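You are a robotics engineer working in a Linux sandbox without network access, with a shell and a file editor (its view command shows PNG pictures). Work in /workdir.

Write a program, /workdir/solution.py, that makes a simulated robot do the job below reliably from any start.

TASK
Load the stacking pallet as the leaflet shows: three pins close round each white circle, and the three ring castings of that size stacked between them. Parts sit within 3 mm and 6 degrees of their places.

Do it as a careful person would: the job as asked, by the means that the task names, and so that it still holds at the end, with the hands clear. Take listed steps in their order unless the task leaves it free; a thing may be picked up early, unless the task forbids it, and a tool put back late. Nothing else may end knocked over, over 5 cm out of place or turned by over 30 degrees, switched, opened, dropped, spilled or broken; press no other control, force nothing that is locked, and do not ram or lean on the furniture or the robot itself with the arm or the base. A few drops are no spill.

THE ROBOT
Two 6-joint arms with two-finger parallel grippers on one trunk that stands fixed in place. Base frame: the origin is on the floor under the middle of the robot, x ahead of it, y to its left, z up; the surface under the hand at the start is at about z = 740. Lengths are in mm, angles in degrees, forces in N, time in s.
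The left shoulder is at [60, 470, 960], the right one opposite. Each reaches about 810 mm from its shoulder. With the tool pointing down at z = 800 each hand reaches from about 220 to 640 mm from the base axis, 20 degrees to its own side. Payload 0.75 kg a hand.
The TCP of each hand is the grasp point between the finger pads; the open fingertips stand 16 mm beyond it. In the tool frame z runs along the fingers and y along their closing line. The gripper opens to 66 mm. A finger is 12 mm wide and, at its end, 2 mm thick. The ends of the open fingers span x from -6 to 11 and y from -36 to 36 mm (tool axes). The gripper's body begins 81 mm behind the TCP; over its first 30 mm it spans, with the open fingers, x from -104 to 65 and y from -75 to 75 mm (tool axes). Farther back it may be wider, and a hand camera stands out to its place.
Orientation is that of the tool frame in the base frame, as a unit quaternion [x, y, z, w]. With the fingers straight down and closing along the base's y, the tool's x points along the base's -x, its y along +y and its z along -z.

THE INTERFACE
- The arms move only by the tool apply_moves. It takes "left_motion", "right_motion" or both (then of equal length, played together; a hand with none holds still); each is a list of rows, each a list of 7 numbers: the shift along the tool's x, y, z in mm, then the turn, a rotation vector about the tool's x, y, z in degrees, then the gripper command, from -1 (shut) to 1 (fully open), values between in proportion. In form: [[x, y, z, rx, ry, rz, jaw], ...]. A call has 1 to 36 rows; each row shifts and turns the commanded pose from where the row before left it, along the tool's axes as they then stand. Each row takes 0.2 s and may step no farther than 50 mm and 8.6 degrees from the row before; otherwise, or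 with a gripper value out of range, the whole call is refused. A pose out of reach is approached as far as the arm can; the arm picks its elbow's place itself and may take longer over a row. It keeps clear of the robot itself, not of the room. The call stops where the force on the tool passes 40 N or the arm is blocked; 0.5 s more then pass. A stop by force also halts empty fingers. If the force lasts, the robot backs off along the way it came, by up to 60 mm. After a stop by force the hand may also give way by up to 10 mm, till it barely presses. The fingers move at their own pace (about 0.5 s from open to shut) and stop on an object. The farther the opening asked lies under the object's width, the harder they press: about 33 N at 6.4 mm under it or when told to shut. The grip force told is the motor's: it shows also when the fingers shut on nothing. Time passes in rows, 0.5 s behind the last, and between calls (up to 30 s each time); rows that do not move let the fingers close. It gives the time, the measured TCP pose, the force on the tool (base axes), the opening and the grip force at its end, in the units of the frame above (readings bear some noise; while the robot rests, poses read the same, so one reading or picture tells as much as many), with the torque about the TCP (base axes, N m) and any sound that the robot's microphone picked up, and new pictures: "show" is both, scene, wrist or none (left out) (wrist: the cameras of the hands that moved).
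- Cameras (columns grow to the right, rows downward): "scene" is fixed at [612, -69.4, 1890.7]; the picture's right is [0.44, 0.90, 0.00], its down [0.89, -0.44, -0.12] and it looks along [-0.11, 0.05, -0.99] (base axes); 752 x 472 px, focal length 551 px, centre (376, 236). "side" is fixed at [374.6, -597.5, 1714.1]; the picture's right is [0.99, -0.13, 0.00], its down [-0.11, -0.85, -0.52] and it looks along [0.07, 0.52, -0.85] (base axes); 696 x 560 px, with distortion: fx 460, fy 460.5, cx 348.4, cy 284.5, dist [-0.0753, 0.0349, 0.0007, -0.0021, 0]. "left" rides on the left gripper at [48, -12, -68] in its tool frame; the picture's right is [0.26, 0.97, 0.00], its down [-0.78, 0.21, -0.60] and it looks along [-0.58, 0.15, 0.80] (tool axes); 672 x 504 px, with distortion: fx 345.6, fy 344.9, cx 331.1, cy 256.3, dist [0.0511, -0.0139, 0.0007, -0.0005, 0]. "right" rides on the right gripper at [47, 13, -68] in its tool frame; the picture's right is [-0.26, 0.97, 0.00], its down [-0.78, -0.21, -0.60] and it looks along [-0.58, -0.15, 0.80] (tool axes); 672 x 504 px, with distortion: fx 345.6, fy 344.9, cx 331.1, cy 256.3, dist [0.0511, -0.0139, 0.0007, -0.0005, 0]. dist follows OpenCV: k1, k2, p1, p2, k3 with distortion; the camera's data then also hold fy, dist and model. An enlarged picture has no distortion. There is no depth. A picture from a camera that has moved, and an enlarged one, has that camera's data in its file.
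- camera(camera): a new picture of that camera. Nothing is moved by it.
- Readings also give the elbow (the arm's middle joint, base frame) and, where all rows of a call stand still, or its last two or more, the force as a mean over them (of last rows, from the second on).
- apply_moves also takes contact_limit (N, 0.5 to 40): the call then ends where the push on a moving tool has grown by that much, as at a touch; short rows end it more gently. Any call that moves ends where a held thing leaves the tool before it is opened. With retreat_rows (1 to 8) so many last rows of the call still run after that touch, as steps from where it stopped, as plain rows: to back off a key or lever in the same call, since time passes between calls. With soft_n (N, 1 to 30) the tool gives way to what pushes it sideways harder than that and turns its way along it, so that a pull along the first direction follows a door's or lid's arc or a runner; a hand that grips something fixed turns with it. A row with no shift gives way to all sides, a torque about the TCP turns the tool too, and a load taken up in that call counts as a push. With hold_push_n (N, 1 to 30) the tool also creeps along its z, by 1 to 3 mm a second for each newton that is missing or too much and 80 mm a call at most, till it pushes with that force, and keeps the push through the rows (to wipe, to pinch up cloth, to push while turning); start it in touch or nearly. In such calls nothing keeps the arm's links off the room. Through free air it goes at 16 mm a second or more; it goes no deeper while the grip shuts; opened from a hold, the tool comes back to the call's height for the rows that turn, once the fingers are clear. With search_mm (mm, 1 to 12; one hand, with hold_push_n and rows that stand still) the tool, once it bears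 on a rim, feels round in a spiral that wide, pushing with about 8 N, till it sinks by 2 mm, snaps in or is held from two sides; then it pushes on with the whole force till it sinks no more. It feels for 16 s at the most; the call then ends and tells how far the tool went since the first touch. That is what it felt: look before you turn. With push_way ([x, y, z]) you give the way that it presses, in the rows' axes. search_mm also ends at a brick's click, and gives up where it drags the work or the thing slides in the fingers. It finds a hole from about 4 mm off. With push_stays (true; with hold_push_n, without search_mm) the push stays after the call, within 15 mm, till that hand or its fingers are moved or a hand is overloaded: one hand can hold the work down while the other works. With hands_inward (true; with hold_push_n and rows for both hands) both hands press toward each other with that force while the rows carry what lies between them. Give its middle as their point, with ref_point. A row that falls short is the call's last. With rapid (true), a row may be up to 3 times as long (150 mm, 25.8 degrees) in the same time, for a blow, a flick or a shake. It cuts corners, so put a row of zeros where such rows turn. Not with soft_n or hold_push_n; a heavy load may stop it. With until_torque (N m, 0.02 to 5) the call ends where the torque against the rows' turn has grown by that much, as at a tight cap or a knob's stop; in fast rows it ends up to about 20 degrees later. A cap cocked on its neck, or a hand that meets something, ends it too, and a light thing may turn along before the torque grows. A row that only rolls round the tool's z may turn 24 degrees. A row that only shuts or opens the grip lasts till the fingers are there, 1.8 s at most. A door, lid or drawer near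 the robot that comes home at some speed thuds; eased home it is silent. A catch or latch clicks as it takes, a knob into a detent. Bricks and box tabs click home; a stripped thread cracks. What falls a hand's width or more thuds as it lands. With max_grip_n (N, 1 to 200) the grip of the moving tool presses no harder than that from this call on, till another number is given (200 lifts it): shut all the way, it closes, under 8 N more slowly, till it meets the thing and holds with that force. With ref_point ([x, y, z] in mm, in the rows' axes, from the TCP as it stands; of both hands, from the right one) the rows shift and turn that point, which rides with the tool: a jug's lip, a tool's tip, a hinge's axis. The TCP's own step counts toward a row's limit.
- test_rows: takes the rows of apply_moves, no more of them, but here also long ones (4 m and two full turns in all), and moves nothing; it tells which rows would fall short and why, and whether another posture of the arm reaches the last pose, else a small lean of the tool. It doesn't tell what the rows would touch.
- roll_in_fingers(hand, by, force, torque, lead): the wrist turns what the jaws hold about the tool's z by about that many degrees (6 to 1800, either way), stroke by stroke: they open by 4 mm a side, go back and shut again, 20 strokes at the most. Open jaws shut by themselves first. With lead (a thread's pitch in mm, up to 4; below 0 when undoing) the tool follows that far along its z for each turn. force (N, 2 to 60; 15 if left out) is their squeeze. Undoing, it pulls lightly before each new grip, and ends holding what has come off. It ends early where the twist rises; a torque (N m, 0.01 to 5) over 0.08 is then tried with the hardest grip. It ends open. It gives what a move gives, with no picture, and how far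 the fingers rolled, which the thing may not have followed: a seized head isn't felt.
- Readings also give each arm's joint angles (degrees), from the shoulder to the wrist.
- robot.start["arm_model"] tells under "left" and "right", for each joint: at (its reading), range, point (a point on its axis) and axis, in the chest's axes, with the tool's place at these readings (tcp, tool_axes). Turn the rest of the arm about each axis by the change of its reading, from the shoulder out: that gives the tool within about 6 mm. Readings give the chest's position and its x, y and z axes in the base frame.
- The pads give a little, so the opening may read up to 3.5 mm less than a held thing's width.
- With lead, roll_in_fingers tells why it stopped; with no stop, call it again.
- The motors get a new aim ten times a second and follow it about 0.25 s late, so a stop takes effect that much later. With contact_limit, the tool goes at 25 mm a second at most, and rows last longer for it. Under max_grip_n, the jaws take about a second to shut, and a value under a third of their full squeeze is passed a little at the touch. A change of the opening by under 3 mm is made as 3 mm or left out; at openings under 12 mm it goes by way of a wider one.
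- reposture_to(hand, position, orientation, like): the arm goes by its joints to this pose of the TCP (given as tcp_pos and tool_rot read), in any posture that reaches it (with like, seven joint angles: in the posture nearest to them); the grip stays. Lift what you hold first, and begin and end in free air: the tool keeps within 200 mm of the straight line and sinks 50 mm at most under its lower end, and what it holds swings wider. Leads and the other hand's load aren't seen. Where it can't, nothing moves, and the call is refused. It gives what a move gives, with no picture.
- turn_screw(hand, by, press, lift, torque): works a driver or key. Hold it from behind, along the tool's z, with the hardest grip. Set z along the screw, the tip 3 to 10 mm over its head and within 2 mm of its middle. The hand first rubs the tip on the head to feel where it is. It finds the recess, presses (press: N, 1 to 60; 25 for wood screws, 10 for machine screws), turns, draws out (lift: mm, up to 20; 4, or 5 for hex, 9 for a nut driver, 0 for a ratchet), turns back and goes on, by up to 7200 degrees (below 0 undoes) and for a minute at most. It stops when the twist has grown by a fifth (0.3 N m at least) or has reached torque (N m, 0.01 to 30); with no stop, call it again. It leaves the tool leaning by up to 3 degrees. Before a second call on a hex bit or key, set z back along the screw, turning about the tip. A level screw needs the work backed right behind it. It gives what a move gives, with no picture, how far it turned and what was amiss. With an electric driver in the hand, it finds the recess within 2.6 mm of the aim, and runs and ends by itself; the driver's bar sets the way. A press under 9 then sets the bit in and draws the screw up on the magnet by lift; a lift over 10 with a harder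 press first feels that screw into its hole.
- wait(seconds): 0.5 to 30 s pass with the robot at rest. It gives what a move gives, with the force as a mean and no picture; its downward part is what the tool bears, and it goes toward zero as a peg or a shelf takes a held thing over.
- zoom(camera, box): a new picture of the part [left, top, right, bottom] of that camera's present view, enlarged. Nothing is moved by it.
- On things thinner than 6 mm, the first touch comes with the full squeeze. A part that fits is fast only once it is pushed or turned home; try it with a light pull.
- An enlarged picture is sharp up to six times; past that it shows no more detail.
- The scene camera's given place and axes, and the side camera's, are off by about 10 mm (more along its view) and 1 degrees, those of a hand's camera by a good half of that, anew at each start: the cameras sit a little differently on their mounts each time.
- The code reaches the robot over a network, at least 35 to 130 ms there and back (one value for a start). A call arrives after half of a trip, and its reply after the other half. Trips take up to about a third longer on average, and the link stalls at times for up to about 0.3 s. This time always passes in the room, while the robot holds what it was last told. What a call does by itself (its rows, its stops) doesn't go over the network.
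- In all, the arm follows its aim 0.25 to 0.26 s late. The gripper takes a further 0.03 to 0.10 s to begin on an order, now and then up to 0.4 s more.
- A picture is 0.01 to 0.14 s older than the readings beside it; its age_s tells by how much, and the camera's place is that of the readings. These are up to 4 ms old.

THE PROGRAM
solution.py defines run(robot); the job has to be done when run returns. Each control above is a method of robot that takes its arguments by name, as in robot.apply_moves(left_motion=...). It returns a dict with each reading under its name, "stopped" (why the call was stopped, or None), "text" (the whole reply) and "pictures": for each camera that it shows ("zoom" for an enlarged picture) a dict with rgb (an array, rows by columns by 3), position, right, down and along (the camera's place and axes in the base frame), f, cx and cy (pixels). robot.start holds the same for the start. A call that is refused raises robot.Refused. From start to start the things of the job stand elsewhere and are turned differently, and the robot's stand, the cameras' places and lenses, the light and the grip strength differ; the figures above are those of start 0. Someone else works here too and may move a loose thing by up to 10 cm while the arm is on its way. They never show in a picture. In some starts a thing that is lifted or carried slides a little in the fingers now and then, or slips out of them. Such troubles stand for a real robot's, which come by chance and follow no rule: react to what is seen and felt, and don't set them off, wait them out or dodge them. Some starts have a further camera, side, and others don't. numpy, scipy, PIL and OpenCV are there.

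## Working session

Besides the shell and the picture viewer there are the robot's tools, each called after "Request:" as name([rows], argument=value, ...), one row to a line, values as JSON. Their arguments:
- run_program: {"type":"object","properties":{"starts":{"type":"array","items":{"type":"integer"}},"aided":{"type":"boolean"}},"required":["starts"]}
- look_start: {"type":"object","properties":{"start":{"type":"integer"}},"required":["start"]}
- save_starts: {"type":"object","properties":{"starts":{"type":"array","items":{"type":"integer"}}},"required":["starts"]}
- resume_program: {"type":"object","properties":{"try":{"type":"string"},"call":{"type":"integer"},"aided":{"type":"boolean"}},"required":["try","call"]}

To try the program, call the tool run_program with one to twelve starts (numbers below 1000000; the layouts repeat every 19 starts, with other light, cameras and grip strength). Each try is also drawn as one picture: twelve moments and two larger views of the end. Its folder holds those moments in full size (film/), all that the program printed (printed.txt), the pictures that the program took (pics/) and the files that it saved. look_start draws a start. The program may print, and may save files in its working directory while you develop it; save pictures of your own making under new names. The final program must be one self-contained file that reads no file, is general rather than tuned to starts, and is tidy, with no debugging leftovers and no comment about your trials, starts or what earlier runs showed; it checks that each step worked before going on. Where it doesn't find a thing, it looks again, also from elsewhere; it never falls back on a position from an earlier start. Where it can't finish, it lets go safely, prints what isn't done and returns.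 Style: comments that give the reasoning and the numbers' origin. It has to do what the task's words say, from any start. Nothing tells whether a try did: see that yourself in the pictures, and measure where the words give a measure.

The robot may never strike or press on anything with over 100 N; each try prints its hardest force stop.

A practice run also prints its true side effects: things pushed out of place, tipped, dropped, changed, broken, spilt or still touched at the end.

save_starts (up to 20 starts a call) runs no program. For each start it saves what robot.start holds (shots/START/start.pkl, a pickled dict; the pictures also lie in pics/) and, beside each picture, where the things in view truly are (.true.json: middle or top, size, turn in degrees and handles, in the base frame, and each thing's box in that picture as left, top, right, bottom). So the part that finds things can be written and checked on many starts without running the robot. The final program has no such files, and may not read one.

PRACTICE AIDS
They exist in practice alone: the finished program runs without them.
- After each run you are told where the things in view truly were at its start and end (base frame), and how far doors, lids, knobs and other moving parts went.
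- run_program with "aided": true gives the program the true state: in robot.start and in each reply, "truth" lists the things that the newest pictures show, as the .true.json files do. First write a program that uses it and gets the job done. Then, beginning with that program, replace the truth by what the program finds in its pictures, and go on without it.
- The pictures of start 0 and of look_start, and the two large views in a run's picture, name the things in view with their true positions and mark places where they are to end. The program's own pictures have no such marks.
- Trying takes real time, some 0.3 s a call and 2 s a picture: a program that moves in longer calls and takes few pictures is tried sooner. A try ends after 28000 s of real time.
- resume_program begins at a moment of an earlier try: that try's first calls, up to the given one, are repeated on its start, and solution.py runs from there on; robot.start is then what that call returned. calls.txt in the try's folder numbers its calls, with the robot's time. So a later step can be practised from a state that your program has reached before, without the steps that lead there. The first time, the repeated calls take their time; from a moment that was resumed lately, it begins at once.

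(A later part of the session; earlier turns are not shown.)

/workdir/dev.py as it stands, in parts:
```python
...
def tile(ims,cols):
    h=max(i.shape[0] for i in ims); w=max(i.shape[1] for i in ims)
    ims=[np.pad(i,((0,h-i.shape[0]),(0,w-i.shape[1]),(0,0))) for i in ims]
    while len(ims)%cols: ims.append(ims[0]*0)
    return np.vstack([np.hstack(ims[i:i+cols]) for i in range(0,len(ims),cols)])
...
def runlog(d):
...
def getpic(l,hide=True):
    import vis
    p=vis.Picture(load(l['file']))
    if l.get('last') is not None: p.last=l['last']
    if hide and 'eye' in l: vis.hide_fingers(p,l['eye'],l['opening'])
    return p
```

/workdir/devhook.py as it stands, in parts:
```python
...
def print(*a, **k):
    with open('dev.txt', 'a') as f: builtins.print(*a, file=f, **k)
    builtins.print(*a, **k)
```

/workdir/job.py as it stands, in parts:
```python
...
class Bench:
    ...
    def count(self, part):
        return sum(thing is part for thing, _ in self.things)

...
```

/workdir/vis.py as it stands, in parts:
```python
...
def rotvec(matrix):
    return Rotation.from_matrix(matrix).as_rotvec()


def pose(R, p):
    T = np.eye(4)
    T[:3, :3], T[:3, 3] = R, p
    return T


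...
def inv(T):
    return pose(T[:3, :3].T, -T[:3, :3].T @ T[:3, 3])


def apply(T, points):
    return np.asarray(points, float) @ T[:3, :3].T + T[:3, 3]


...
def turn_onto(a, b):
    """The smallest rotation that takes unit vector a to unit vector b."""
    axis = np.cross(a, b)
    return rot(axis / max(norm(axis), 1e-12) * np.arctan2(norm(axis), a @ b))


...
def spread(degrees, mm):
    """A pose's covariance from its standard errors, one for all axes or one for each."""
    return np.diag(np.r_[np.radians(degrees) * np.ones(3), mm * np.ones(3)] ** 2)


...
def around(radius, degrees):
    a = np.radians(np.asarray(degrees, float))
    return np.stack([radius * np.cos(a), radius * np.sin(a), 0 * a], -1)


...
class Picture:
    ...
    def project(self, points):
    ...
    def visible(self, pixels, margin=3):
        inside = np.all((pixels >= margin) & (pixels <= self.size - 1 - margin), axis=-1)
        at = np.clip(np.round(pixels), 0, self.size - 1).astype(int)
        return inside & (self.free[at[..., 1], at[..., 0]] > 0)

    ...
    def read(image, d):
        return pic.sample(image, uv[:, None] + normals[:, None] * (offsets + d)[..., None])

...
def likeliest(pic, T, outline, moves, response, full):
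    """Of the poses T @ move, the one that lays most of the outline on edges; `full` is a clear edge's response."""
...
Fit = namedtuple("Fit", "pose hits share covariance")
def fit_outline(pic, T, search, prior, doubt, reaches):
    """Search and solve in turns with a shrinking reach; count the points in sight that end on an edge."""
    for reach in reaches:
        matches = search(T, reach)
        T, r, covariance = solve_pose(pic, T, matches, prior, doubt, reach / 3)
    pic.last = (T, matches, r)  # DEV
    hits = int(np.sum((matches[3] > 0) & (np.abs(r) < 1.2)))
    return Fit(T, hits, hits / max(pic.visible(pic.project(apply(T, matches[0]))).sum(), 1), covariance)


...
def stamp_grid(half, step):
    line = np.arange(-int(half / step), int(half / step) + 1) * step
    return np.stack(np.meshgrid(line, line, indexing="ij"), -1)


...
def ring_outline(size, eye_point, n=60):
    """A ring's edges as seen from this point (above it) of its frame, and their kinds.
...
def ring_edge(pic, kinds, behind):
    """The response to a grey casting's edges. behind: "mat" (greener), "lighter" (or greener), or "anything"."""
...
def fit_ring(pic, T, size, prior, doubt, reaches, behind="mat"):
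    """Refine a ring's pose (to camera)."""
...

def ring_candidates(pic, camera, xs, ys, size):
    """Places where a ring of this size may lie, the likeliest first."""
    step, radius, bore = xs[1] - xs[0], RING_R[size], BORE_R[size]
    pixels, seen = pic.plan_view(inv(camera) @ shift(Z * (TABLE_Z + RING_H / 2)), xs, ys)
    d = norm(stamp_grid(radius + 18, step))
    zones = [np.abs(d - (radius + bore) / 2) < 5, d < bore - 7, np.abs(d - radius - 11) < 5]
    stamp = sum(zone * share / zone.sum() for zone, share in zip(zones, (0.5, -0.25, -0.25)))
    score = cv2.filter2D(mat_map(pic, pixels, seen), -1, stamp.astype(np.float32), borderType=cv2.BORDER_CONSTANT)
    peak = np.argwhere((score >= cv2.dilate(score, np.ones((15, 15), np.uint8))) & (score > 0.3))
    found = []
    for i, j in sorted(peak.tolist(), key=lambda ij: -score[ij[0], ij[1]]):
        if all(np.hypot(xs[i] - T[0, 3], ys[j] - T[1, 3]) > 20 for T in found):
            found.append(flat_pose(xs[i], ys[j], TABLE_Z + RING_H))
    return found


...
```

Request:
run_program(starts=[21,28,29,32,33,34,35,36])

```text
start 21: the program ran to its end; ended at 1402 s after 646 calls; force stops 0; side effects: none; picture: runs/028_start21/film.png
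truly, at the start (base frame, mm): locating pin middle [347.0, -207.0, 781.0], turned -94.0 degrees; locating pin middle [344.0, -251.0, 781.0], turned -94.0 degrees; locating pin middle [341.0, -295.0, 781.0], turned -94.0 degrees; locating pin middle [391.0, -210.0, 781.0], turned -94.0 degrees; locating pin middle [388.0, -254.0, 781.0], turned -94.0 degrees; locating pin middle [385.0, -298.0, 781.0], turned -94.0 degrees; locating pin middle [435.0, -213.0, 781.0], turned -94.0 degrees; locating pin middle [432.0, -257.0, 781.0], turned -94.0 degrees; locating pin middle [429.0, -301.0, 781.0], turned -94.0 degrees; large ring casting middle [350.0, 234.0, 748.0], turned -67.0 degrees; large ring casting middle [589.0, 408.0, 748.0], turned 7.0 degrees; large ring casting middle [356.0, -442.0, 748.0], turned -62.0 degrees; medium ring casting middle [352.0, 382.0, 748.0], turned -80.0 degrees; medium ring casting middle [489.0, 239.0, 748.0], turned -52.0 degrees; medium ring casting middle [617.0, -410.0, 748.0], turned 1.0 degrees; small ring casting middle [704.0, 394.0, 748.0], turned -64.0 degrees
truly, at the end (base frame, mm): locating pin middle [498.0, -44.0, 784.0], turned -156.0 degrees; locating pin middle [558.0, -115.0, 784.0], turned -163.0 degrees; locating pin middle [501.0, -82.0, 784.0], turned -16.0 degrees; locating pin middle [495.0, 156.0, 784.0], turned 157.0 degrees; locating pin middle [498.0, 32.0, 784.0], turned -130.0 degrees; locating pin middle [501.0, -148.0, 784.0], turned -25.0 degrees; locating pin middle [571.0, 112.0, 784.0], turned 65.0 degrees; locating pin middle [495.0, 68.0, 784.0], turned -124.0 degrees; locating pin middle [564.0, -6.0, 784.0], turned -126.0 degrees; large ring casting middle [521.0, 113.0, 788.0],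 turned 27.0 degrees; large ring casting middle [520.0, 111.0, 772.0], turned 48.0 degrees; large ring casting middle [521.0, 112.0, 804.0], turned -72.0 degrees; medium ring casting middle [520.0, -4.0, 804.0], turned -38.0 degrees; medium ring casting middle [521.0, -6.0, 788.0], turned -28.0 degrees; medium ring casting middle [520.0, -8.0, 772.0], turned 103.0 degrees; small ring casting middle [519.0, -115.0, 788.0], turned -24.0 degrees
FAKE DROP pin [ 453.7 -183.1  902.6]
Setback: the pin slipped out of the right hand
GUESS free [ 454.2 -182.1  835. ] -> ('free', array([ 453.9, -182.5,  835. ]))
FAKE DROP pin [ 470.8 -139.5  906.5]
Setback: the pin slipped out of the right hand
GUESS free [ 470.1 -139.7  835. ] -> ('free', array([ 470. , -140.3,  835. ]))
FAKE DROP large ring [573.2 257.5 869.4]
Setback: the large ring slipped out of the left hand
CUT left stopped in row 8 (left hand): the held thing left the tool; the commanded pose is now the  [] 0.0 [567.6 270.7 789.8]
Setback: the large ring slipped out of the left hand
FAKE DROP large ring [550.8 161.2 870.2]
Setback: the large ring slipped out of the left hand
FAKE DROP in stack medium ring [499.8 -24.6 828.8]
Setback: the medium ring slipped out of the left hand
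GUESS in the stack
CUT right stopped in row 6 (right hand): the held thing left the tool; the commanded pose is now the [] 0.0 [395.5   1.5 787.7]
Setback: the small ring slipped out of the right hand
END 18

start 28: the program ran to its end; ended at 501 s after 248 calls; force stops 0; side effects: none; picture: runs/028_start28/film.png
truly, at the start (base frame, mm): locating pin middle [318.0, -164.0, 781.0], turned -67.0 degrees; locating pin middle [336.0, -204.0, 781.0], turned -67.0 degrees; locating pin middle [353.0, -245.0, 781.0], turned -67.0 degrees; locating pin middle [359.0, -147.0, 781.0], turned -67.0 degrees; locating pin middle [376.0, -187.0, 781.0], turned -67.0 degrees; locating pin middle [394.0, -227.0, 781.0], turned -67.0 degrees; locating pin middle [399.0, -129.0, 781.0], turned -67.0 degrees; locating pin middle [417.0, -170.0, 781.0], turned -67.0 degrees; locating pin middle [434.0, -210.0, 781.0], turned -67.0 degrees; large ring casting middle [408.0, 264.0, 748.0], turned -116.0 degrees; large ring casting middle [575.0, 414.0, 748.0], turned -17.0 degrees; large ring casting middle [384.0, -369.0, 748.0], turned 12.0 degrees; medium ring casting middle [347.0, 390.0, 748.0], turned -100.0 degrees; medium ring casting middle [535.0, 245.0, 748.0], turned -20.0 degrees; medium ring casting middle [646.0, -385.0, 748.0], turned -123.0 degrees; small ring casting middle [714.0, 420.0, 748.0], turned -74.0 degrees
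truly, at the end (base frame, mm): locating pin middle [495.0, 155.0, 784.0], turned -69.0 degrees; locating pin middle [498.0, 33.0, 784.0], turned -14.0 degrees; locating pin middle [558.0, -115.0, 784.0], turned -8.0 degrees; locating pin middle [570.0, 112.0, 784.0], turned -53.0 degrees; locating pin middle [498.0, -44.0, 784.0], turned -11.0 degrees; locating pin middle [501.0, -81.0, 784.0], turned -116.0 degrees; locating pin middle [421.0, -113.0, 747.0], turned -152.0 degrees; locating pin middle [564.0, -6.0, 784.0], turned -100.0 degrees; locating pin middle [495.0, 69.0, 784.0], turned -116.0 degrees; large ring casting middle [408.0, 264.0, 748.0], turned -116.0 degrees; large ring casting middle [575.0, 414.0, 748.0], turned -17.0 degrees; large ring casting middle [384.0, -369.0, 748.0], turned 12.0 degrees; medium ring casting middle [347.0, 390.0, 748.0], turned -100.0 degrees; medium ring casting middle [535.0, 245.0, 748.0], turned -20.0 degrees; medium ring casting middle [646.0, -385.0, 748.0], turned -123.0 degrees; small ring casting middle [714.0, 420.0, 748.0], turned -74.0 degrees
FAKE DROP pin [ 407.6 -115.8  905. ]
Setback: the pin slipped out of the left hand
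GUESS lying [ 432.5 -147.3  747.    -1.1    1.6] -> ('lying', array([ 432.3, -146.6,  747. ,   -1.1,    1.6]))
FAKE DROP pin [465.3 -88.5 904.2]
Setback: the pin slipped out of the right hand
GUESS lying [ 499.7 -172.2  771.    -1.2    1.6] -> None
GUESS free [465.  -84.9 835. ] -> ('free', array([465.3, -84.9, 835. ]))
Setback: no pin is to be seen that a hand has room and reach to bring to its place
Setback: no pin is to be seen that a hand has room and reach to bring to its place
Setback: no pin is to be seen that a hand has room and reach to bring to its place
Stopped: no pin came to its place
Not done: a pin is missing at circle 3
Not done: a large ring is missing at circle 1
Not done: a large ring is missing at circle 1
Not done: a large ring is missing at circle 1
Not done: a medium ring is missing at circle 2
Not done: a medium ring is missing at circle 2
Not done: a medium ring is missing at circle 2
Not done: a small ring is missing at circle 3
Not done: a small ring is missing at circle 3
Not done: a small ring is missing at circle 3
END 8

start 29: the program ran to its end; ended at 1387 s after 656 calls; force stops 0; side effects: none; picture: runs/028_start29/film.png
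truly, at the start (base frame, mm): locating pin middle [372.0, -185.0, 781.0], turned -84.0 degrees; locating pin middle [376.0, -229.0, 781.0], turned -84.0 degrees; locating pin middle [380.0, -273.0, 781.0], turned -84.0 degrees; locating pin middle [416.0, -181.0, 781.0], turned -84.0 degrees; locating pin middle [420.0, -225.0, 781.0], turned -84.0 degrees; locating pin middle [424.0, -269.0, 781.0], turned -84.0 degrees; locating pin middle [459.0, -177.0, 781.0], turned -84.0 degrees; locating pin middle [464.0, -221.0, 781.0], turned -84.0 degrees; locating pin middle [468.0, -264.0, 781.0], turned -84.0 degrees; large ring casting middle [408.0, 283.0, 748.0], turned -59.0 degrees; large ring casting middle [577.0, 464.0, 748.0], turned -51.0 degrees; large ring casting middle [470.0, -404.0, 748.0], turned -8.0 degrees; medium ring casting middle [345.0, 435.0, 748.0], turned -70.0 degrees; medium ring casting middle [534.0, 277.0, 748.0], turned -79.0 degrees; medium ring casting middle [593.0, -343.0, 748.0], turned 18.0 degrees; small ring casting middle [730.0, 465.0, 748.0], turned -84.0 degrees
truly, at the end (base frame, mm): locating pin middle [570.0, 162.0, 784.0], turned -77.0 degrees; locating pin middle [564.0, 44.0, 784.0], turned 60.0 degrees; locating pin middle [558.0, -65.0, 784.0], turned -21.0 degrees; locating pin middle [495.0, 206.0, 784.0], turned -42.0 degrees; locating pin middle [498.0, 83.0, 784.0], turned -11.0 degrees; locating pin middle [501.0, -32.0, 784.0], turned -8.0 degrees; locating pin middle [495.0, 118.0, 784.0], turned 8.0 degrees; locating pin middle [498.0, 6.0, 784.0], turned -8.0 degrees; locating pin middle [501.0, -98.0, 784.0], turned -114.0 degrees; large ring casting middle [520.0, 162.0, 788.0], turned 121.0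 degrees; large ring casting middle [520.0, 163.0, 772.0], turned -64.0 degrees; large ring casting middle [521.0, 162.0, 804.0], turned 78.0 degrees; medium ring casting middle [521.0, 45.0, 788.0], turned 151.0 degrees; medium ring casting middle [520.0, 43.0, 772.0], turned -32.0 degrees; medium ring casting middle [519.0, 44.0, 804.0], turned 125.0 degrees; small ring casting middle [520.0, -66.0, 788.0], turned -39.0 degrees
FAKE DROP pin [ 410.  -132.7  902.1]
Setback: the pin slipped out of the right hand
GUESS free [ 411.6 -132.   811. ] -> ('free', array([ 411.5, -132. ,  811. ]))
FAKE DROP pin [545.4  38.2 907.9]
Setback: the pin slipped out of the left hand
GUESS free [545.   38.7 835. ] -> ('free', array([545.1,  39. , 835. ]))
Setback: the large ring is not where it was
FAKE DROP in stack large ring [540.2 186.6 821.9]
Setback: the large ring slipped out of the left hand
GUESS in the stack
FAKE DROP large ring [415.9 218.4 866.1]
Setback: the large ring slipped out of the left hand
FAKE DROP large ring [440.6 177.4 865.5]
Setback: the large ring slipped out of the left hand
END 18

start 32: the program ran to its end; ended at 1376 s after 669 calls; force stops 0; side effects: none; picture: runs/028_start32/film.png
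truly, at the start (base frame, mm): locating pin middle [337.0, -141.0, 781.0], turned -100.0 degrees; locating pin middle [329.0, -185.0, 781.0], turned -100.0 degrees; locating pin middle [321.0, -228.0, 781.0], turned -100.0 degrees; locating pin middle [380.0, -149.0, 781.0], turned -100.0 degrees; locating pin middle [372.0, -193.0, 781.0], turned -100.0 degrees; locating pin middle [364.0, -236.0, 781.0], turned -100.0 degrees; locating pin middle [423.0, -157.0, 781.0], turned -100.0 degrees; locating pin middle [415.0, -201.0, 781.0], turned -100.0 degrees; locating pin middle [407.0, -244.0, 781.0], turned -100.0 degrees; large ring casting middle [359.0, 229.0, 748.0], turned -73.0 degrees; large ring casting middle [578.0, 399.0, 748.0], turned -47.0 degrees; large ring casting middle [389.0, -411.0, 748.0], turned -26.0 degrees; medium ring casting middle [407.0, 367.0, 748.0], turned -59.0 degrees; medium ring casting middle [553.0, 216.0, 748.0], turned -80.0 degrees; medium ring casting middle [571.0, -414.0, 748.0], turned 8.0 degrees; small ring casting middle [742.0, 373.0, 748.0], turned -76.0 degrees
truly, at the end (base frame, mm): locating pin middle [571.0, 112.0, 784.0], turned -33.0 degrees; locating pin middle [501.0, -148.0, 784.0], turned -116.0 degrees; locating pin middle [501.0, -82.0, 784.0], turned 174.0 degrees; locating pin middle [495.0, 156.0, 784.0], turned -136.0 degrees; locating pin middle [558.0, -115.0, 784.0], turned -44.0 degrees; locating pin middle [498.0, -44.0, 784.0], turned -170.0 degrees; locating pin middle [495.0, 68.0, 784.0], turned -22.0 degrees; locating pin middle [498.0, 32.0, 784.0], turned -153.0 degrees; locating pin middle [565.0, -6.0, 784.0], turned -154.0 degrees; large ring casting middle [521.0, 111.0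, 788.0], turned 25.0 degrees; large ring casting middle [520.0, 111.0, 772.0], turned -122.0 degrees; large ring casting middle [520.0, 112.0, 804.0], turned -36.0 degrees; medium ring casting middle [521.0, -6.0, 804.0], turned -22.0 degrees; medium ring casting middle [521.0, -6.0, 788.0], turned -62.0 degrees; medium ring casting middle [521.0, -6.0, 772.0], turned 114.0 degrees; small ring casting middle [519.0, -116.0, 788.0], turned -119.0 degrees
FAKE DROP pin [418.6 -86.4 904.4]
Setback: the pin slipped out of the left hand
GUESS lying [445.5 -31.4 747.    1.1   1.6] -> None
GUESS free [420.5 -86.8 811. ] -> ('free', array([420.5, -87. , 811. ]))
FAKE DROP pin [468.6 -47.2 901.8]
Setback: the pin slipped out of the left hand
GUESS free [471.1 -49.8 835. ] -> ('free', array([471.3, -50.1, 835. ]))
RETRY
FAKE DROP in stack large ring [489.6  92.3 825.3]
Setback: the large ring slipped out of the left hand
GUESS in the stack
RECENTRE large ring (0, 0) [ 2.3  2.3 -0. ] cost 0.3
RECENTRE large ring (0, 0) [ 1.4 -3.  -0. ] cost 0.3
FAKE DROP large ring [ 430.3 -386.   865.8]
Setback: the large ring slipped out of the right hand
FAKE DROP medium ring [ 584.  -335.3  867.1]
Setback: the medium ring slipped out of the right hand
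RETRY
CUT right stopped in row 5 (right hand): the held thing left the tool; the commanded pose is now the [] 0.0 [307.  -19.5 865.5]
Setback: the small ring slipped out of the right hand
END 18

start 33: the program crashed; ended at 297 s after 128 calls; force stops 0; side effects: none; picture: runs/028_start33/film.png
truly, at the start (base frame, mm): locating pin middle [390.0, -203.0, 781.0], turned -107.0 degrees; locating pin middle [377.0, -245.0, 781.0], turned -107.0 degrees; locating pin middle [365.0, -287.0, 781.0], turned -107.0 degrees; locating pin middle [432.0, -215.0, 781.0], turned -107.0 degrees; locating pin middle [419.0, -257.0, 781.0], turned -107.0 degrees; locating pin middle [407.0, -300.0, 781.0], turned -107.0 degrees; locating pin middle [474.0, -228.0, 781.0], turned -107.0 degrees; locating pin middle [462.0, -270.0, 781.0], turned -107.0 degrees; locating pin middle [449.0, -312.0, 781.0], turned -107.0 degrees; large ring casting middle [337.0, 224.0, 748.0], turned -71.0 degrees; large ring casting middle [574.0, 407.0, 748.0], turned -60.0 degrees; large ring casting middle [474.0, -405.0, 748.0], turned -11.0 degrees; medium ring casting middle [362.0, 360.0, 748.0], turned -94.0 degrees; medium ring casting middle [464.0, 300.0, 748.0], turned -89.0 degrees; medium ring casting middle [651.0, -413.0, 748.0], turned -25.0 degrees; small ring casting middle [709.0, 377.0, 748.0], turned -115.0 degrees
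truly, at the end (base frame, mm): locating pin middle [390.0, -203.0, 781.0], turned -106.0 degrees; locating pin middle [377.0, -245.0, 781.0], turned -106.0 degrees; locating pin middle [365.0, -287.0, 781.0], turned -106.0 degrees; locating pin middle [432.0, -215.0, 781.0], turned -106.0 degrees; locating pin middle [419.0, -257.0, 781.0], turned -106.0 degrees; locating pin middle [407.0, -300.0, 781.0], turned -106.0 degrees; locating pin middle [474.0, -228.0, 781.0], turned -106.0 degrees; locating pin middle [468.0, -242.0, 797.0], turned -107.0 degrees; locating pin middle [570.0, 112.0, 784.0], turned -112.0 degrees; large ring casting middle [337.0, 224.0, 748.0], turned -71.0 degrees; large ring casting middle [574.0, 407.0, 748.0], turned -60.0 degrees; large ring casting middle [474.0, -405.0, 748.0], turned -11.0 degrees; medium ring casting middle [362.0, 360.0, 748.0], turned -94.0 degrees; medium ring casting middle [464.0, 300.0, 748.0], turned -89.0 degrees; medium ring casting middle [651.0, -413.0, 748.0], turned -25.0 degrees; small ring casting middle [709.0, 377.0, 748.0], turned -115.0 degrees
FAKE DROP pin [461.6   6.1 827.6]
Setback: the pin slipped out of the left hand
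GUESS pallet 12 -> ('pallet', array(12))
Setback: the pin sticks
FAKE DROP pin [ 469.3 -234.8  902.7]
Setback: the pin slipped out of the right hand
Traceback (most recent call last):
  File "solution.py", line 2204, in run
    job.work()
    ~~~~~~~~^^
  File "solution.py", line 2173, in work
    self.fill(part, target)
    ~~~~~~~~~^^^^^^^^^^^^^^
  File "solution.py", line 2151, in fill
    self.recover(part, target)
    ~~~~~~~~~~~~^^^^^^^^^^^^^^
  File "solution.py", line 2137, in recover
    bench.find_lost_pins()
    ~~~~~~~~~~~~~~~~~~~~^^
  File "solution.py", line 1761, in find_lost_pins
    for guess in chain(self.far_guesses(self.lost), self.near_guesses(self.lost), self.far_guesses(table), self.near_guesses(holders)):
                 ~~~~~^^^^^^^^^^^^^^^^^^^^^^^^^^^^^^^^^^^^^^^^^^^^^^^^^^^^^^^^^^^^^^^^^^^^^^^^^^^^^^^^^^^^^^^^^^^^^^^^^^^^^^^^^^^^^^^^
  File "solution.py", line 1730, in near_guesses
    guesses = [(fit.share, self.standing_site((camera @ fit.pose)[:3, 3], camera))] * (fit.share > 0.66 and fit.hits > 20)
              ~~~~~~~~~~~~~~~~~~~~~~~~~~~~~~~~~~~~~~~~~~~~~~~~~~~~~~~~~~~~~~~~~~~~~~^~~~~~~~~~~~~~~~~~~~~~~~~~~~~~~~~~~~~~
TypeError: can't multiply sequence by non-int of type 'numpy.bool'

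start 34: the program ran to its end; ended at 1327 s after 631 calls; force stops 0; side effects: none; picture: runs/028_start34/film.png
truly, at the start (base frame, mm): locating pin middle [351.0, -232.0, 781.0], turned -83.0 degrees; locating pin middle [356.0, -276.0, 781.0], turned -83.0 degrees; locating pin middle [361.0, -320.0, 781.0], turned -83.0 degrees; locating pin middle [394.0, -227.0, 781.0], turned -83.0 degrees; locating pin middle [400.0, -271.0, 781.0], turned -83.0 degrees; locating pin middle [405.0, -315.0, 781.0], turned -83.0 degrees; locating pin middle [438.0, -222.0, 781.0], turned -83.0 degrees; locating pin middle [443.0, -266.0, 781.0], turned -83.0 degrees; locating pin middle [449.0, -309.0, 781.0], turned -83.0 degrees; large ring casting middle [379.0, 215.0, 748.0], turned 148.0 degrees; large ring casting middle [579.0, 394.0, 748.0], turned -55.0 degrees; large ring casting middle [450.0, -420.0, 748.0], turned 1.0 degrees; medium ring casting middle [429.0, 406.0, 748.0], turned 100.0 degrees; medium ring casting middle [566.0, 229.0, 748.0], turned -39.0 degrees; medium ring casting middle [585.0, -407.0, 748.0], turned 4.0 degrees; small ring casting middle [686.0, 382.0, 748.0], turned -93.0 degrees
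truly, at the end (base frame, mm): locating pin middle [570.0, 112.0, 784.0], turned -1.0 degrees; locating pin middle [498.0, -44.0, 784.0], turned -20.0 degrees; locating pin middle [501.0, -82.0, 784.0], turned 5.0 degrees; locating pin middle [495.0, 156.0, 784.0], turned -142.0 degrees; locating pin middle [559.0, -115.0, 784.0], turned -145.0 degrees; locating pin middle [501.0, -148.0, 784.0], turned -113.0 degrees; locating pin middle [495.0, 69.0, 784.0], turned -118.0 degrees; locating pin middle [565.0, -6.0, 784.0], turned -133.0 degrees; locating pin middle [498.0, 33.0, 784.0], turned -121.0 degrees; large ring casting middle [519.0, 112.0, 788.0], turned 82.0 degrees; large ring casting middle [519.0, 112.0, 772.0], turned -118.0 degrees; large ring casting middle [520.0, 112.0, 804.0], turned 72.0 degrees; medium ring casting middle [521.0, -4.0, 804.0], turned 131.0 degrees; medium ring casting middle [520.0, -6.0, 788.0], turned -27.0 degrees; medium ring casting middle [521.0, -6.0, 772.0], turned 108.0 degrees; small ring casting middle [521.0, -115.0, 788.0], turned -163.0 degrees
FAKE DROP pin [ 446.9 -134.8  904.7]
Setback: the pin slipped out of the right hand
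GUESS lying [ 331.7 -133.7  747.     3.1    1.6] -> ('lying', array([ 331.9, -135.4,  747. ,   -3.1,    1.6]))
FAKE DROP pin [ 479.5 -110.7  904.5]
Setback: the pin slipped out of the right hand
GUESS free [ 482.2 -111.8  835. ] -> ('free', array([ 482.5, -112. ,  835. ]))
RETRY
FAKE DROP large ring [576.3 357.  863.4]
Setback: the large ring slipped out of the left hand
FAKE DROP in stack large ring [490.3 101.3 824.1]
Setback: the large ring slipped out of the left hand
GUESS in the stack
RECENTRE large ring (0, 0) [ 0.8  2.3 -0. ] cost 0.4
FAKE DROP large ring [435.8 130.1 868.7]
Setback: the large ring slipped out of the left hand
END 18

start 35: the program ran to its end; ended at 1458 s after 674 calls; force stops 0; side effects: none; picture: runs/028_start35/film.png
truly, at the start (base frame, mm): locating pin middle [396.0, -203.0, 781.0], turned -94.0 degrees; locating pin middle [393.0, -247.0, 781.0], turned -94.0 degrees; locating pin middle [390.0, -291.0, 781.0], turned -94.0 degrees; locating pin middle [440.0, -207.0, 781.0], turned -94.0 degrees; locating pin middle [437.0, -250.0, 781.0], turned -94.0 degrees; locating pin middle [434.0, -294.0, 781.0], turned -94.0 degrees; locating pin middle [484.0, -210.0, 781.0], turned -94.0 degrees; locating pin middle [481.0, -254.0, 781.0], turned -94.0 degrees; locating pin middle [478.0, -298.0, 781.0], turned -94.0 degrees; large ring casting middle [371.0, 196.0, 748.0], turned -86.0 degrees; large ring casting middle [587.0, 384.0, 748.0], turned -26.0 degrees; large ring casting middle [433.0, -440.0, 748.0], turned -28.0 degrees; medium ring casting middle [431.0, 420.0, 748.0], turned -114.0 degrees; medium ring casting middle [467.0, 301.0, 748.0], turned -82.0 degrees; medium ring casting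 middle [611.0, -434.0, 748.0], turned -46.0 degrees; small ring casting middle [701.0, 423.0, 748.0], turned -84.0 degrees
truly, at the end (base frame, mm): locating pin middle [570.0, 112.0, 784.0], turned 41.0 degrees; locating pin middle [498.0, -45.0, 784.0], turned -8.0 degrees; locating pin middle [501.0, -82.0, 784.0], turned -13.0 degrees; locating pin middle [495.0, 155.0, 784.0], turned -42.0 degrees; locating pin middle [558.0, -115.0, 784.0], turned -25.0 degrees; locating pin middle [501.0, -148.0, 784.0], turned -78.0 degrees; locating pin middle [495.0, 69.0, 784.0], turned -18.0 degrees; locating pin middle [498.0, 32.0, 784.0], turned -126.0 degrees; locating pin middle [564.0, -6.0, 784.0], turned -126.0 degrees; large ring casting middle [520.0, 111.0, 788.0], turned -2.0 degrees; large ring casting middle [520.0, 111.0, 772.0], turned -92.0 degrees; large ring casting middle [521.0, 112.0, 804.0], turned 58.0 degrees; medium ring casting middle [520.0, -6.0, 804.0], turned 132.0 degrees; medium ring casting middle [519.0, -6.0, 788.0], turned 179.0 degrees; medium ring casting middle [519.0, -5.0, 772.0], turned 56.0 degrees; small ring casting middle [520.0, -115.0, 804.0], turned -96.0 degrees
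STRAIN left 1.8113854970303582 [-40.9  78.1   0.7 -13.4  76.4  29.1] [575.6 -10.2 905.8]
FAKE DROP pin [553.9   2.4 903.9]
Setback: the pin slipped out of the left hand
STRAIN left 1.6893367732732043 [-38.8  76.1   4.3 -14.8  75.1  31.6] [ 170.   660.4 1040. ]
GUESS lying [489.2   2.9 771.    3.    1.6] -> ('lying', array([488.5,   1.3, 771. ,   3.1,   1.6]))
FAKE DROP pin [506.2  -0.2 808.6]
Setback: the pin slipped out of the left hand
GUESS lying [489.7   1.7 771.    3.    1.6] -> ('lying', array([488.8,   1.5, 771. ,   3. ,   1.6]))
RECENTRE large ring (0, 0) [ 1.8  1.  -0. ] cost 0.3
Setback: the large ring is not where it was
FAKE DROP in stack medium ring [493.6   2.1 826. ]
Setback: the medium ring slipped out of the right hand
GUESS in the stack
RECENTRE medium ring (1, 0) [ 2.6  2.9 -0. ] cost 7.7
FAKE DROP small ring [ 604.8 -257.6  868.2]
Setback: the small ring slipped out of the right hand
FAKE DROP small ring [ 613.6 -243.7  788. ]
Setback: the small ring slipped out of the right hand
END 18

start 36: the program ran to its end; ended at 1005 s after 456 calls; force stops 0; side effects: none; picture: runs/028_start36/film.png
truly, at the start (base frame, mm): locating pin middle [353.0, -185.0, 781.0], turned -115.0 degrees; locating pin middle [334.0, -224.0, 781.0], turned -115.0 degrees; locating pin middle [315.0, -264.0, 781.0], turned -115.0 degrees; locating pin middle [393.0, -204.0, 781.0], turned -115.0 degrees; locating pin middle [374.0, -243.0, 781.0], turned -115.0 degrees; locating pin middle [355.0, -283.0, 781.0], turned -115.0 degrees; locating pin middle [433.0, -222.0, 781.0], turned -115.0 degrees; locating pin middle [414.0, -262.0, 781.0], turned -115.0 degrees; locating pin middle [395.0, -302.0, 781.0], turned -115.0 degrees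; large ring casting middle [423.0, 216.0, 748.0], turned -61.0 degrees; large ring casting middle [563.0, 447.0, 748.0], turned -87.0 degrees; large ring casting middle [404.0, -403.0, 748.0], turned 101.0 degrees; medium ring casting middle [443.0, 378.0, 748.0], turned -72.0 degrees; medium ring casting middle [554.0, 332.0, 748.0], turned -80.0 degrees; medium ring casting middle [512.0, -399.0, 748.0], turned -10.0 degrees; small ring casting middle [781.0, 373.0, 748.0], turned -122.0 degrees
truly, at the end (base frame, mm): locating pin middle [570.0, 112.0, 784.0], turned -53.0 degrees; locating pin middle [501.0, -148.0, 784.0], turned -171.0 degrees; locating pin middle [501.0, -82.0, 784.0], turned 177.0 degrees; locating pin middle [498.0, 33.0, 784.0], turned -51.0 degrees; locating pin middle [558.0, -115.0, 784.0], turned -173.0 degrees; locating pin middle [498.0, -44.0, 784.0], turned -165.0 degrees; locating pin middle [564.0, -6.0, 784.0], turned -158.0 degrees; locating pin middle [495.0, 69.0, 784.0], turned -150.0 degrees; locating pin middle [495.0, 156.0, 784.0], turned 131.0 degrees; large ring casting middle [520.0, 112.0, 788.0], turned 3.0 degrees; large ring casting middle [520.0, 112.0, 772.0], turned -165.0 degrees; large ring casting middle [407.0, -359.0, 760.0], turned 99.0 degrees; medium ring casting middle [443.0, 378.0, 748.0], turned -72.0 degrees; medium ring casting middle [554.0, 332.0, 748.0], turned -80.0 degrees; medium ring casting middle [512.0, -399.0, 748.0], turned -10.0 degrees; small ring casting middle [781.0, 373.0, 748.0], turned -122.0 degrees
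FAKE DROP pin [463.7  -4.5 842.4]
Setback: the pin slipped out of the left hand
GUESS lying [485.8 -54.3 771.   -1.2   1.6] -> ('lying', array([485.7, -55.3, 771. ,  -1.2,   1.6]))
FAKE DROP pin [372.4 -91.3 905. ]
Setback: the pin slipped out of the left hand
GUESS lying [ 393.1 -186.1  747.    -1.3    1.6] -> None
GUESS lying [ 386.6 -159.1  747.    -1.3    1.6] -> None
GUESS free [371.4 -97.2 811. ] -> ('free', array([371.6, -97.5, 811. ]))
FAKE DROP large ring [ 429.5 -428.5  795. ]
Setback: the large ring slipped out of the right hand
FAKE DROP large ring [ 436.7 -386.9  864.7]
Setback: the large ring slipped out of the right hand
Setback: no large ring is to be seen that a hand has room and reach to bring to its place
Setback: no large ring is to be seen that a hand has room and reach to bring to its place
Setback: no large ring is to be seen that a hand has room and reach to bring to its place
Stopped: no large ring came to its place
Not done: a large ring is missing at circle 1
Not done: a medium ring is missing at circle 2
Not done: a medium ring is missing at circle 2
Not done: a medium ring is missing at circle 2
Not done: a small ring is missing at circle 3
Not done: a small ring is missing at circle 3
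Not done: a small ring is missing at circle 3
END 11
```

```bash
cd /workdir && ls runs/028_start36/film runs/028_start36/pics | tail -30 | tr '\n' ' '; tail -32 runs/028_start36/dev.txt | cut -c1-200; grep -n -A12 -B14 "sticks" runs/028_start33/dev.txt | cut -c1-170
```

```text
471_right.json 471_right.png 474_left.json 474_left.png 476_left.json 476_left.png 479_left.json 479_left.png 481_scene.json 481_scene.png 482_side.json 482_side.png 484_left.json 484_left.png 486_left.json 486_left.png 488_left.json 488_left.png 491_right.json 491_right.png 493_right.json 493_right.png 495_right.json 495_right.png 498_left.json 498_left.png 500_left.json 500_left.png 503_left.json 503_left.png   survey 0.78 [(1, 511.0, -400.0), (1, 553.0, 331.0), (2, 683.0, 230.0), (2, 672.0, -213.0), (2, 781.0, 373.0), (1, 443.0, 377.0)]
  pallet True 198 0.91 [ 0.1 -0.1  0.1] [ 0.3 -0.2 -0.6]
  placed 24 0.26 [-0.  -0.1] [-0.6  1.2 -0.1]
  pallet False 161 0.9 [-0.1  0.  -0. ] [-0.3 -0.  -0. ]
  placed 25 0.25 [-0.  -0.1] [-0.8  0.7 -0.2]
  pallet True 299 0.89 [ 0.1  0.1 -0.1] [0.3 0.1 0.5]
  placed 27 0.26 [-0.3 -0. ] [ 0.2  1.1 -0.3]
Setback: no large ring is to be seen that a hand has room and reach to bring to its place
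  survey 0.77 [(1, 553.0, 331.0), (2, 672.0, -213.0), (2, 683.0, 230.0), (1, 511.0, -400.0), (1, 443.0, 377.0), (2, 780.0, 373.0)]
  survey 0.77 [(1, 553.0, 331.0), (2, 672.0, -213.0), (2, 683.0, 230.0), (1, 511.0, -400.0), (1, 443.0, 377.0), (2, 780.0, 373.0)]
  survey 0.77 [(1, 553.0, 331.0), (2, 672.0, -213.0), (2, 683.0, 230.0), (1, 511.0, -400.0), (1, 443.0, 377.0), (2, 780.0, 373.0)]
  survey 0.77 [(1, 553.0, 331.0), (2, 672.0, -213.0), (2, 683.0, 230.0), (1, 511.0, -400.0), (1, 443.0, 377.0), (2, 780.0, 373.0)]
  survey 0.77 [(1, 553.0, 331.0), (2, 672.0, -213.0), (2, 683.0, 230.0), (1, 511.0, -400.0), (1, 443.0, 377.0), (2, 780.0, 373.0)]
  survey 0.77 [(1, 553.0, 331.0), (2, 672.0, -213.0), (2, 683.0, 230.0), (1, 511.0, -400.0), (1, 443.0, 377.0), (2, 780.0, 373.0)]
  survey 0.77 [(1, 553.0, 331.0), (2, 672.0, -213.0), (2, 683.0, 230.0), (1, 511.0, -400.0), (1, 443.0, 377.0), (2, 780.0, 373.0)]
  survey 0.77 [(1, 553.0, 331.0), (2, 672.0, -213.0), (2, 683.0, 230.0), (1, 511.0, -400.0), (1, 443.0, 377.0), (2, 780.0, 373.0)]
  pallet True 206 0.92 [-0.  -0.1  0. ] [-0.1 -0.2 -0.1]
  placed 26 0.27 [-0.  -0.1] [-0.6  1.  -0.2]
  pallet True 169 0.9 [-0. -0.  0.] [-0.4 -0.1 -0.4]
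  placed 21 0.21 [0.  0.1] [-0.8  0.5 -0.2]
  pallet True 289 0.87 [ 0.2  0.1 -0.1] [0.1 0.2 0.5]
  placed 31 0.3 [-0.2  0. ] [ 0.3  1.  -0.3]
Setback: no large ring is to be seen that a hand has room and reach to bring to its place
Stopped: no large ring came to its place
Not done: a large ring is missing at circle 1
Not done: a medium ring is missing at circle 2
Not done: a medium ring is missing at circle 2
Not done: a medium ring is missing at circle 2
Not done: a small ring is missing at circle 3
Not done: a small ring is missing at circle 3
Not done: a small ring is missing at circle 3
END 11
36-  lying [616.8 177.3 747. ] 23 0.31
37-  lying [486.9 -18.  771. ] 37 0.44
38-  lying [ 616.8 -145.   747. ] 36 0.44
39-  lying [615.8 150.9 747. ] 23 0.27
40-  pallet True 503 0.88 [-0.1 -0.1 -0. ] [-1.1  0.4  0. ]
41-  pin 68 0.97 [-0.3 -0.3] [ 0.2  0.4 -1.6]
42-GUESS pallet 12 -> ('pallet', array(12))
43-plan pin 0 cost 0.3 left tilt 30 depth 26 pallet 12 -> pallet 0
44-  pallet True 479 0.94 [ 0. -0. -0.] [-0.3  0.2  0.5]
45-  pallet True 388 0.92 [-0.   0.1 -0. ] [ 0.6 -0.  -0.3]
46-  by pin 60 0.86 [-0.1 -0.5] [ 0.2 -0.2 -0.8]
47-  grip at [0.1 0.5 0.9]
48-  lifted 13.0 [-3.9  1.8  2. ]
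49-  sprang [-0.4  0.6 -1.1]
50:Setback: the pin sticks
51-  survey 0.84 [(0, 573.0, 417.0), (0, 473.0, -395.0), (0, 336.0, 234.0), (1, 650.0, -403.0), (1, 463.0, 311.0), (1, 361.0, 371.0), (2, 629.0, 266.0), (2, 709.0, 388.0)
52-plan pin 0 cost 0.3 left tilt 33 depth 26 pallet 12 -> pallet 0
53-  pallet True 406 0.92 [-0.2  0.   0.2] [ 0.2  0.1 -0.2]
54-  pallet True 289 0.97 [ 0.  -0.  -0.1] [-0.1  0.1 -0.1]
55-  by pin 59 0.84 [-0.3 -0.1] [ 0.3 -0.2 -0.6]
56-  grip at [-0.6  0.7 -1.1]
57-  lifted 13.0 [ 0.2 -0.8 29.1]
58-  held 63 0.91 [-0.4 -1.3] [-0.1  0.2  0. ] 
59-  held 63 0.91 [ 0. -0.] [-0.1 -0.  -0.1] 
60-  pallet True 210 0.88 [-0.3 -0.   0. ] [ 0.2 -0.1  0.2]
61-  held 65 0.94 [0.  0.2] [ 0.3  0.1 -0.1] 
62-  pallet False 87 0.84 [-0.1 -0.1 -0. ] [ 0.1  0.3 -0.3]
```

View /workdir/runs/028_start36/film.png

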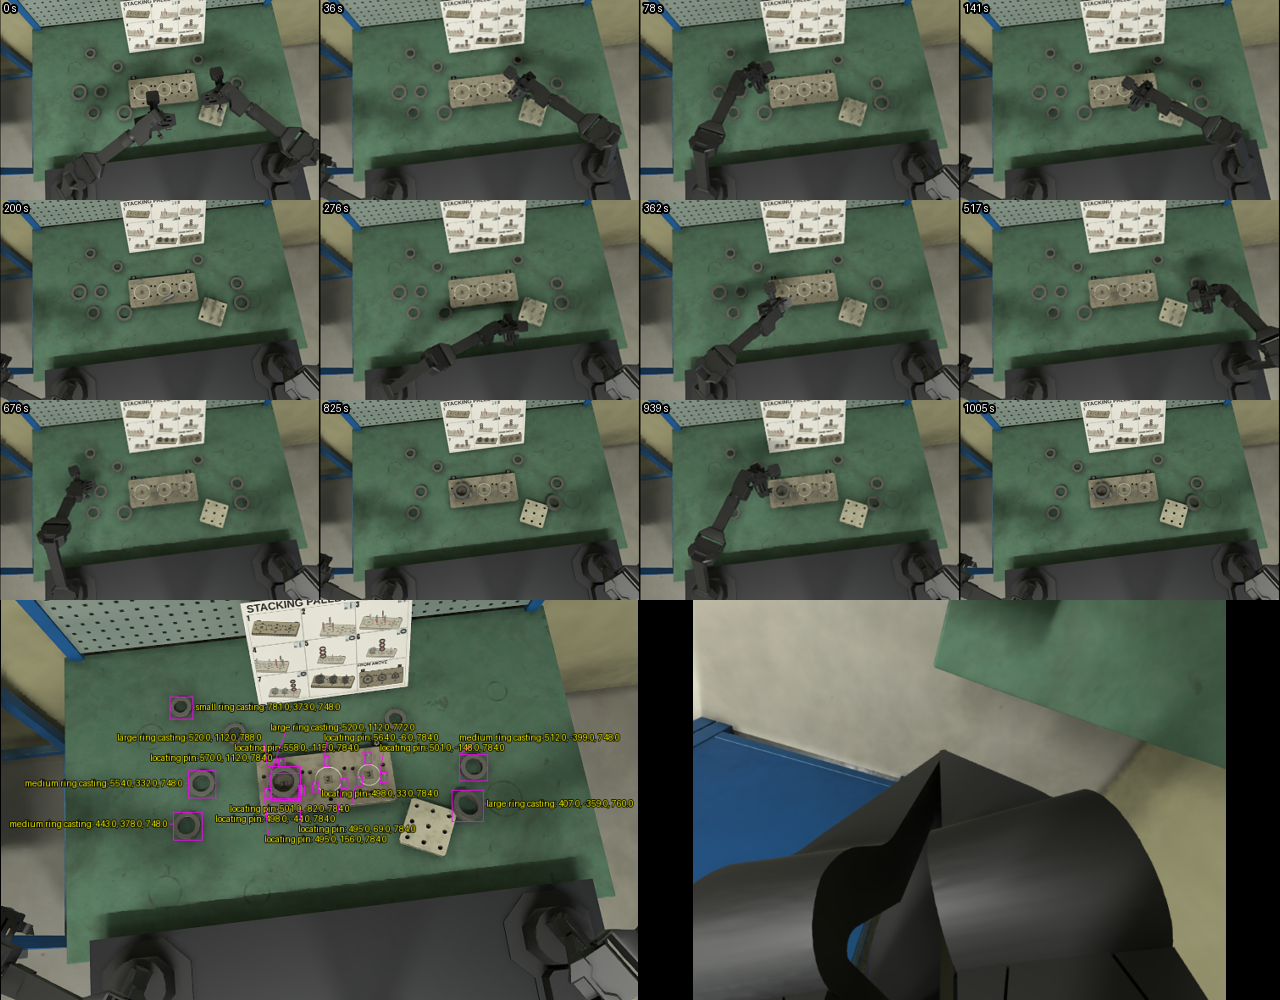

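```bash
cd /workdir && cp job.py old/job_028.py && cp vis.py old/vis_028.py && cp plan.py old/plan_028.py && python3 --version && python3 - <<'E'
def edit(name,pairs):
    s=open(name).read()
    for a,b in pairs:
        assert s.count(a)==1,(name,s.count(a),a)
        s=s.replace(a,b)
    open(name,'w').write(s)
edit('vis.py',[
("""    return Fit(T, hits, hits / max(pic.visible(pic.project(apply(T, matches[0]))).sum(), 1), covariance)""",
 """    return Fit(T, hits, hits / max(int(pic.visible(pic.project(apply(T, matches[0]))).sum()), 1), covariance)"""),
('''def ring_candidates(pic, camera, xs, ys, size):''',
'''def find_leaning_ring(pic, camera, centre, size, reach):
    """The pose (base frame) of a ring within `reach` of this top's middle that may rest on an edge; None if there is none."""
    fits, offsets = [], np.pad(stamp_grid(reach, 2.5).reshape(-1, 2), ((0, 0), (0, 1)))
    # With one side on the pallet, the block or another ring, it leans by 11 to 25 degrees.
    for R in map(rot, [0 * X, *around(0.3, range(0, 360, 45))]):
        prior, moves = inv(camera) @ pose(R, centre), np.tile(np.eye(4), (len(offsets), 1, 1))
        moves[:, :3, 3] = offsets @ R
        outline, kinds = ring_outline(size, inv(prior)[:3, 3])
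        T = likeliest(pic, prior, outline, moves, ring_edge(pic, kinds, "lighter"), 0.2)
        fits.append(fit_ring(pic, T, size, T, spread(np.array([6, 6, 0.1]), np.array([4, 4, 8])), (12, 6, 3, 2), "lighter"))
    fit = max(fits, key=lambda fit: fit.hits)
    find_leaning_ring.fits = fits  # DEV
    print("  leaning", fit.hits, round(fit.share, 2), (camera @ fit.pose)[:3, 3], np.degrees(rotvec(turn_onto(Z, (camera @ fit.pose)[:3, 2]))))  # DEV
    return camera @ fit.pose if fit.share > 0.6 and fit.hits > 50 else None


def ring_candidates(pic, camera, xs, ys, size):'''),
])
E
cat > t28.py <<'E'
from dev import *
import vis; from vis import *
d='runs/028_start36'
L=runlog(d)
S=[l for l in L if l['tag']=='far']
for l in S[-2:]:
    p=getpic(l); t=time.time()
    T=find_leaning_ring(p,l['camera'],np.array([400,-400,768.]),0,115); print(time.time()-t)
import glob
ims=[]
fs=sorted(glob.glob(d+'/pics/*_right.png'))[-3:]
cv2.imwrite('v/a.png',tile([cv2.imread(f) for f in fs]+[cv2.imread(S[-1]['file'])],2))
E
python3 t28.py
```

```text
Python 3.13.15
  leaning 119 0.86 [ 404.9  -361.02  770.42] [16.62  3.09  0.  ]
1.0190918445587158
  leaning 95 0.87 [ 404.05 -360.45  767.67] [15.19  4.58  0.  ]
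0.9426031112670898
```

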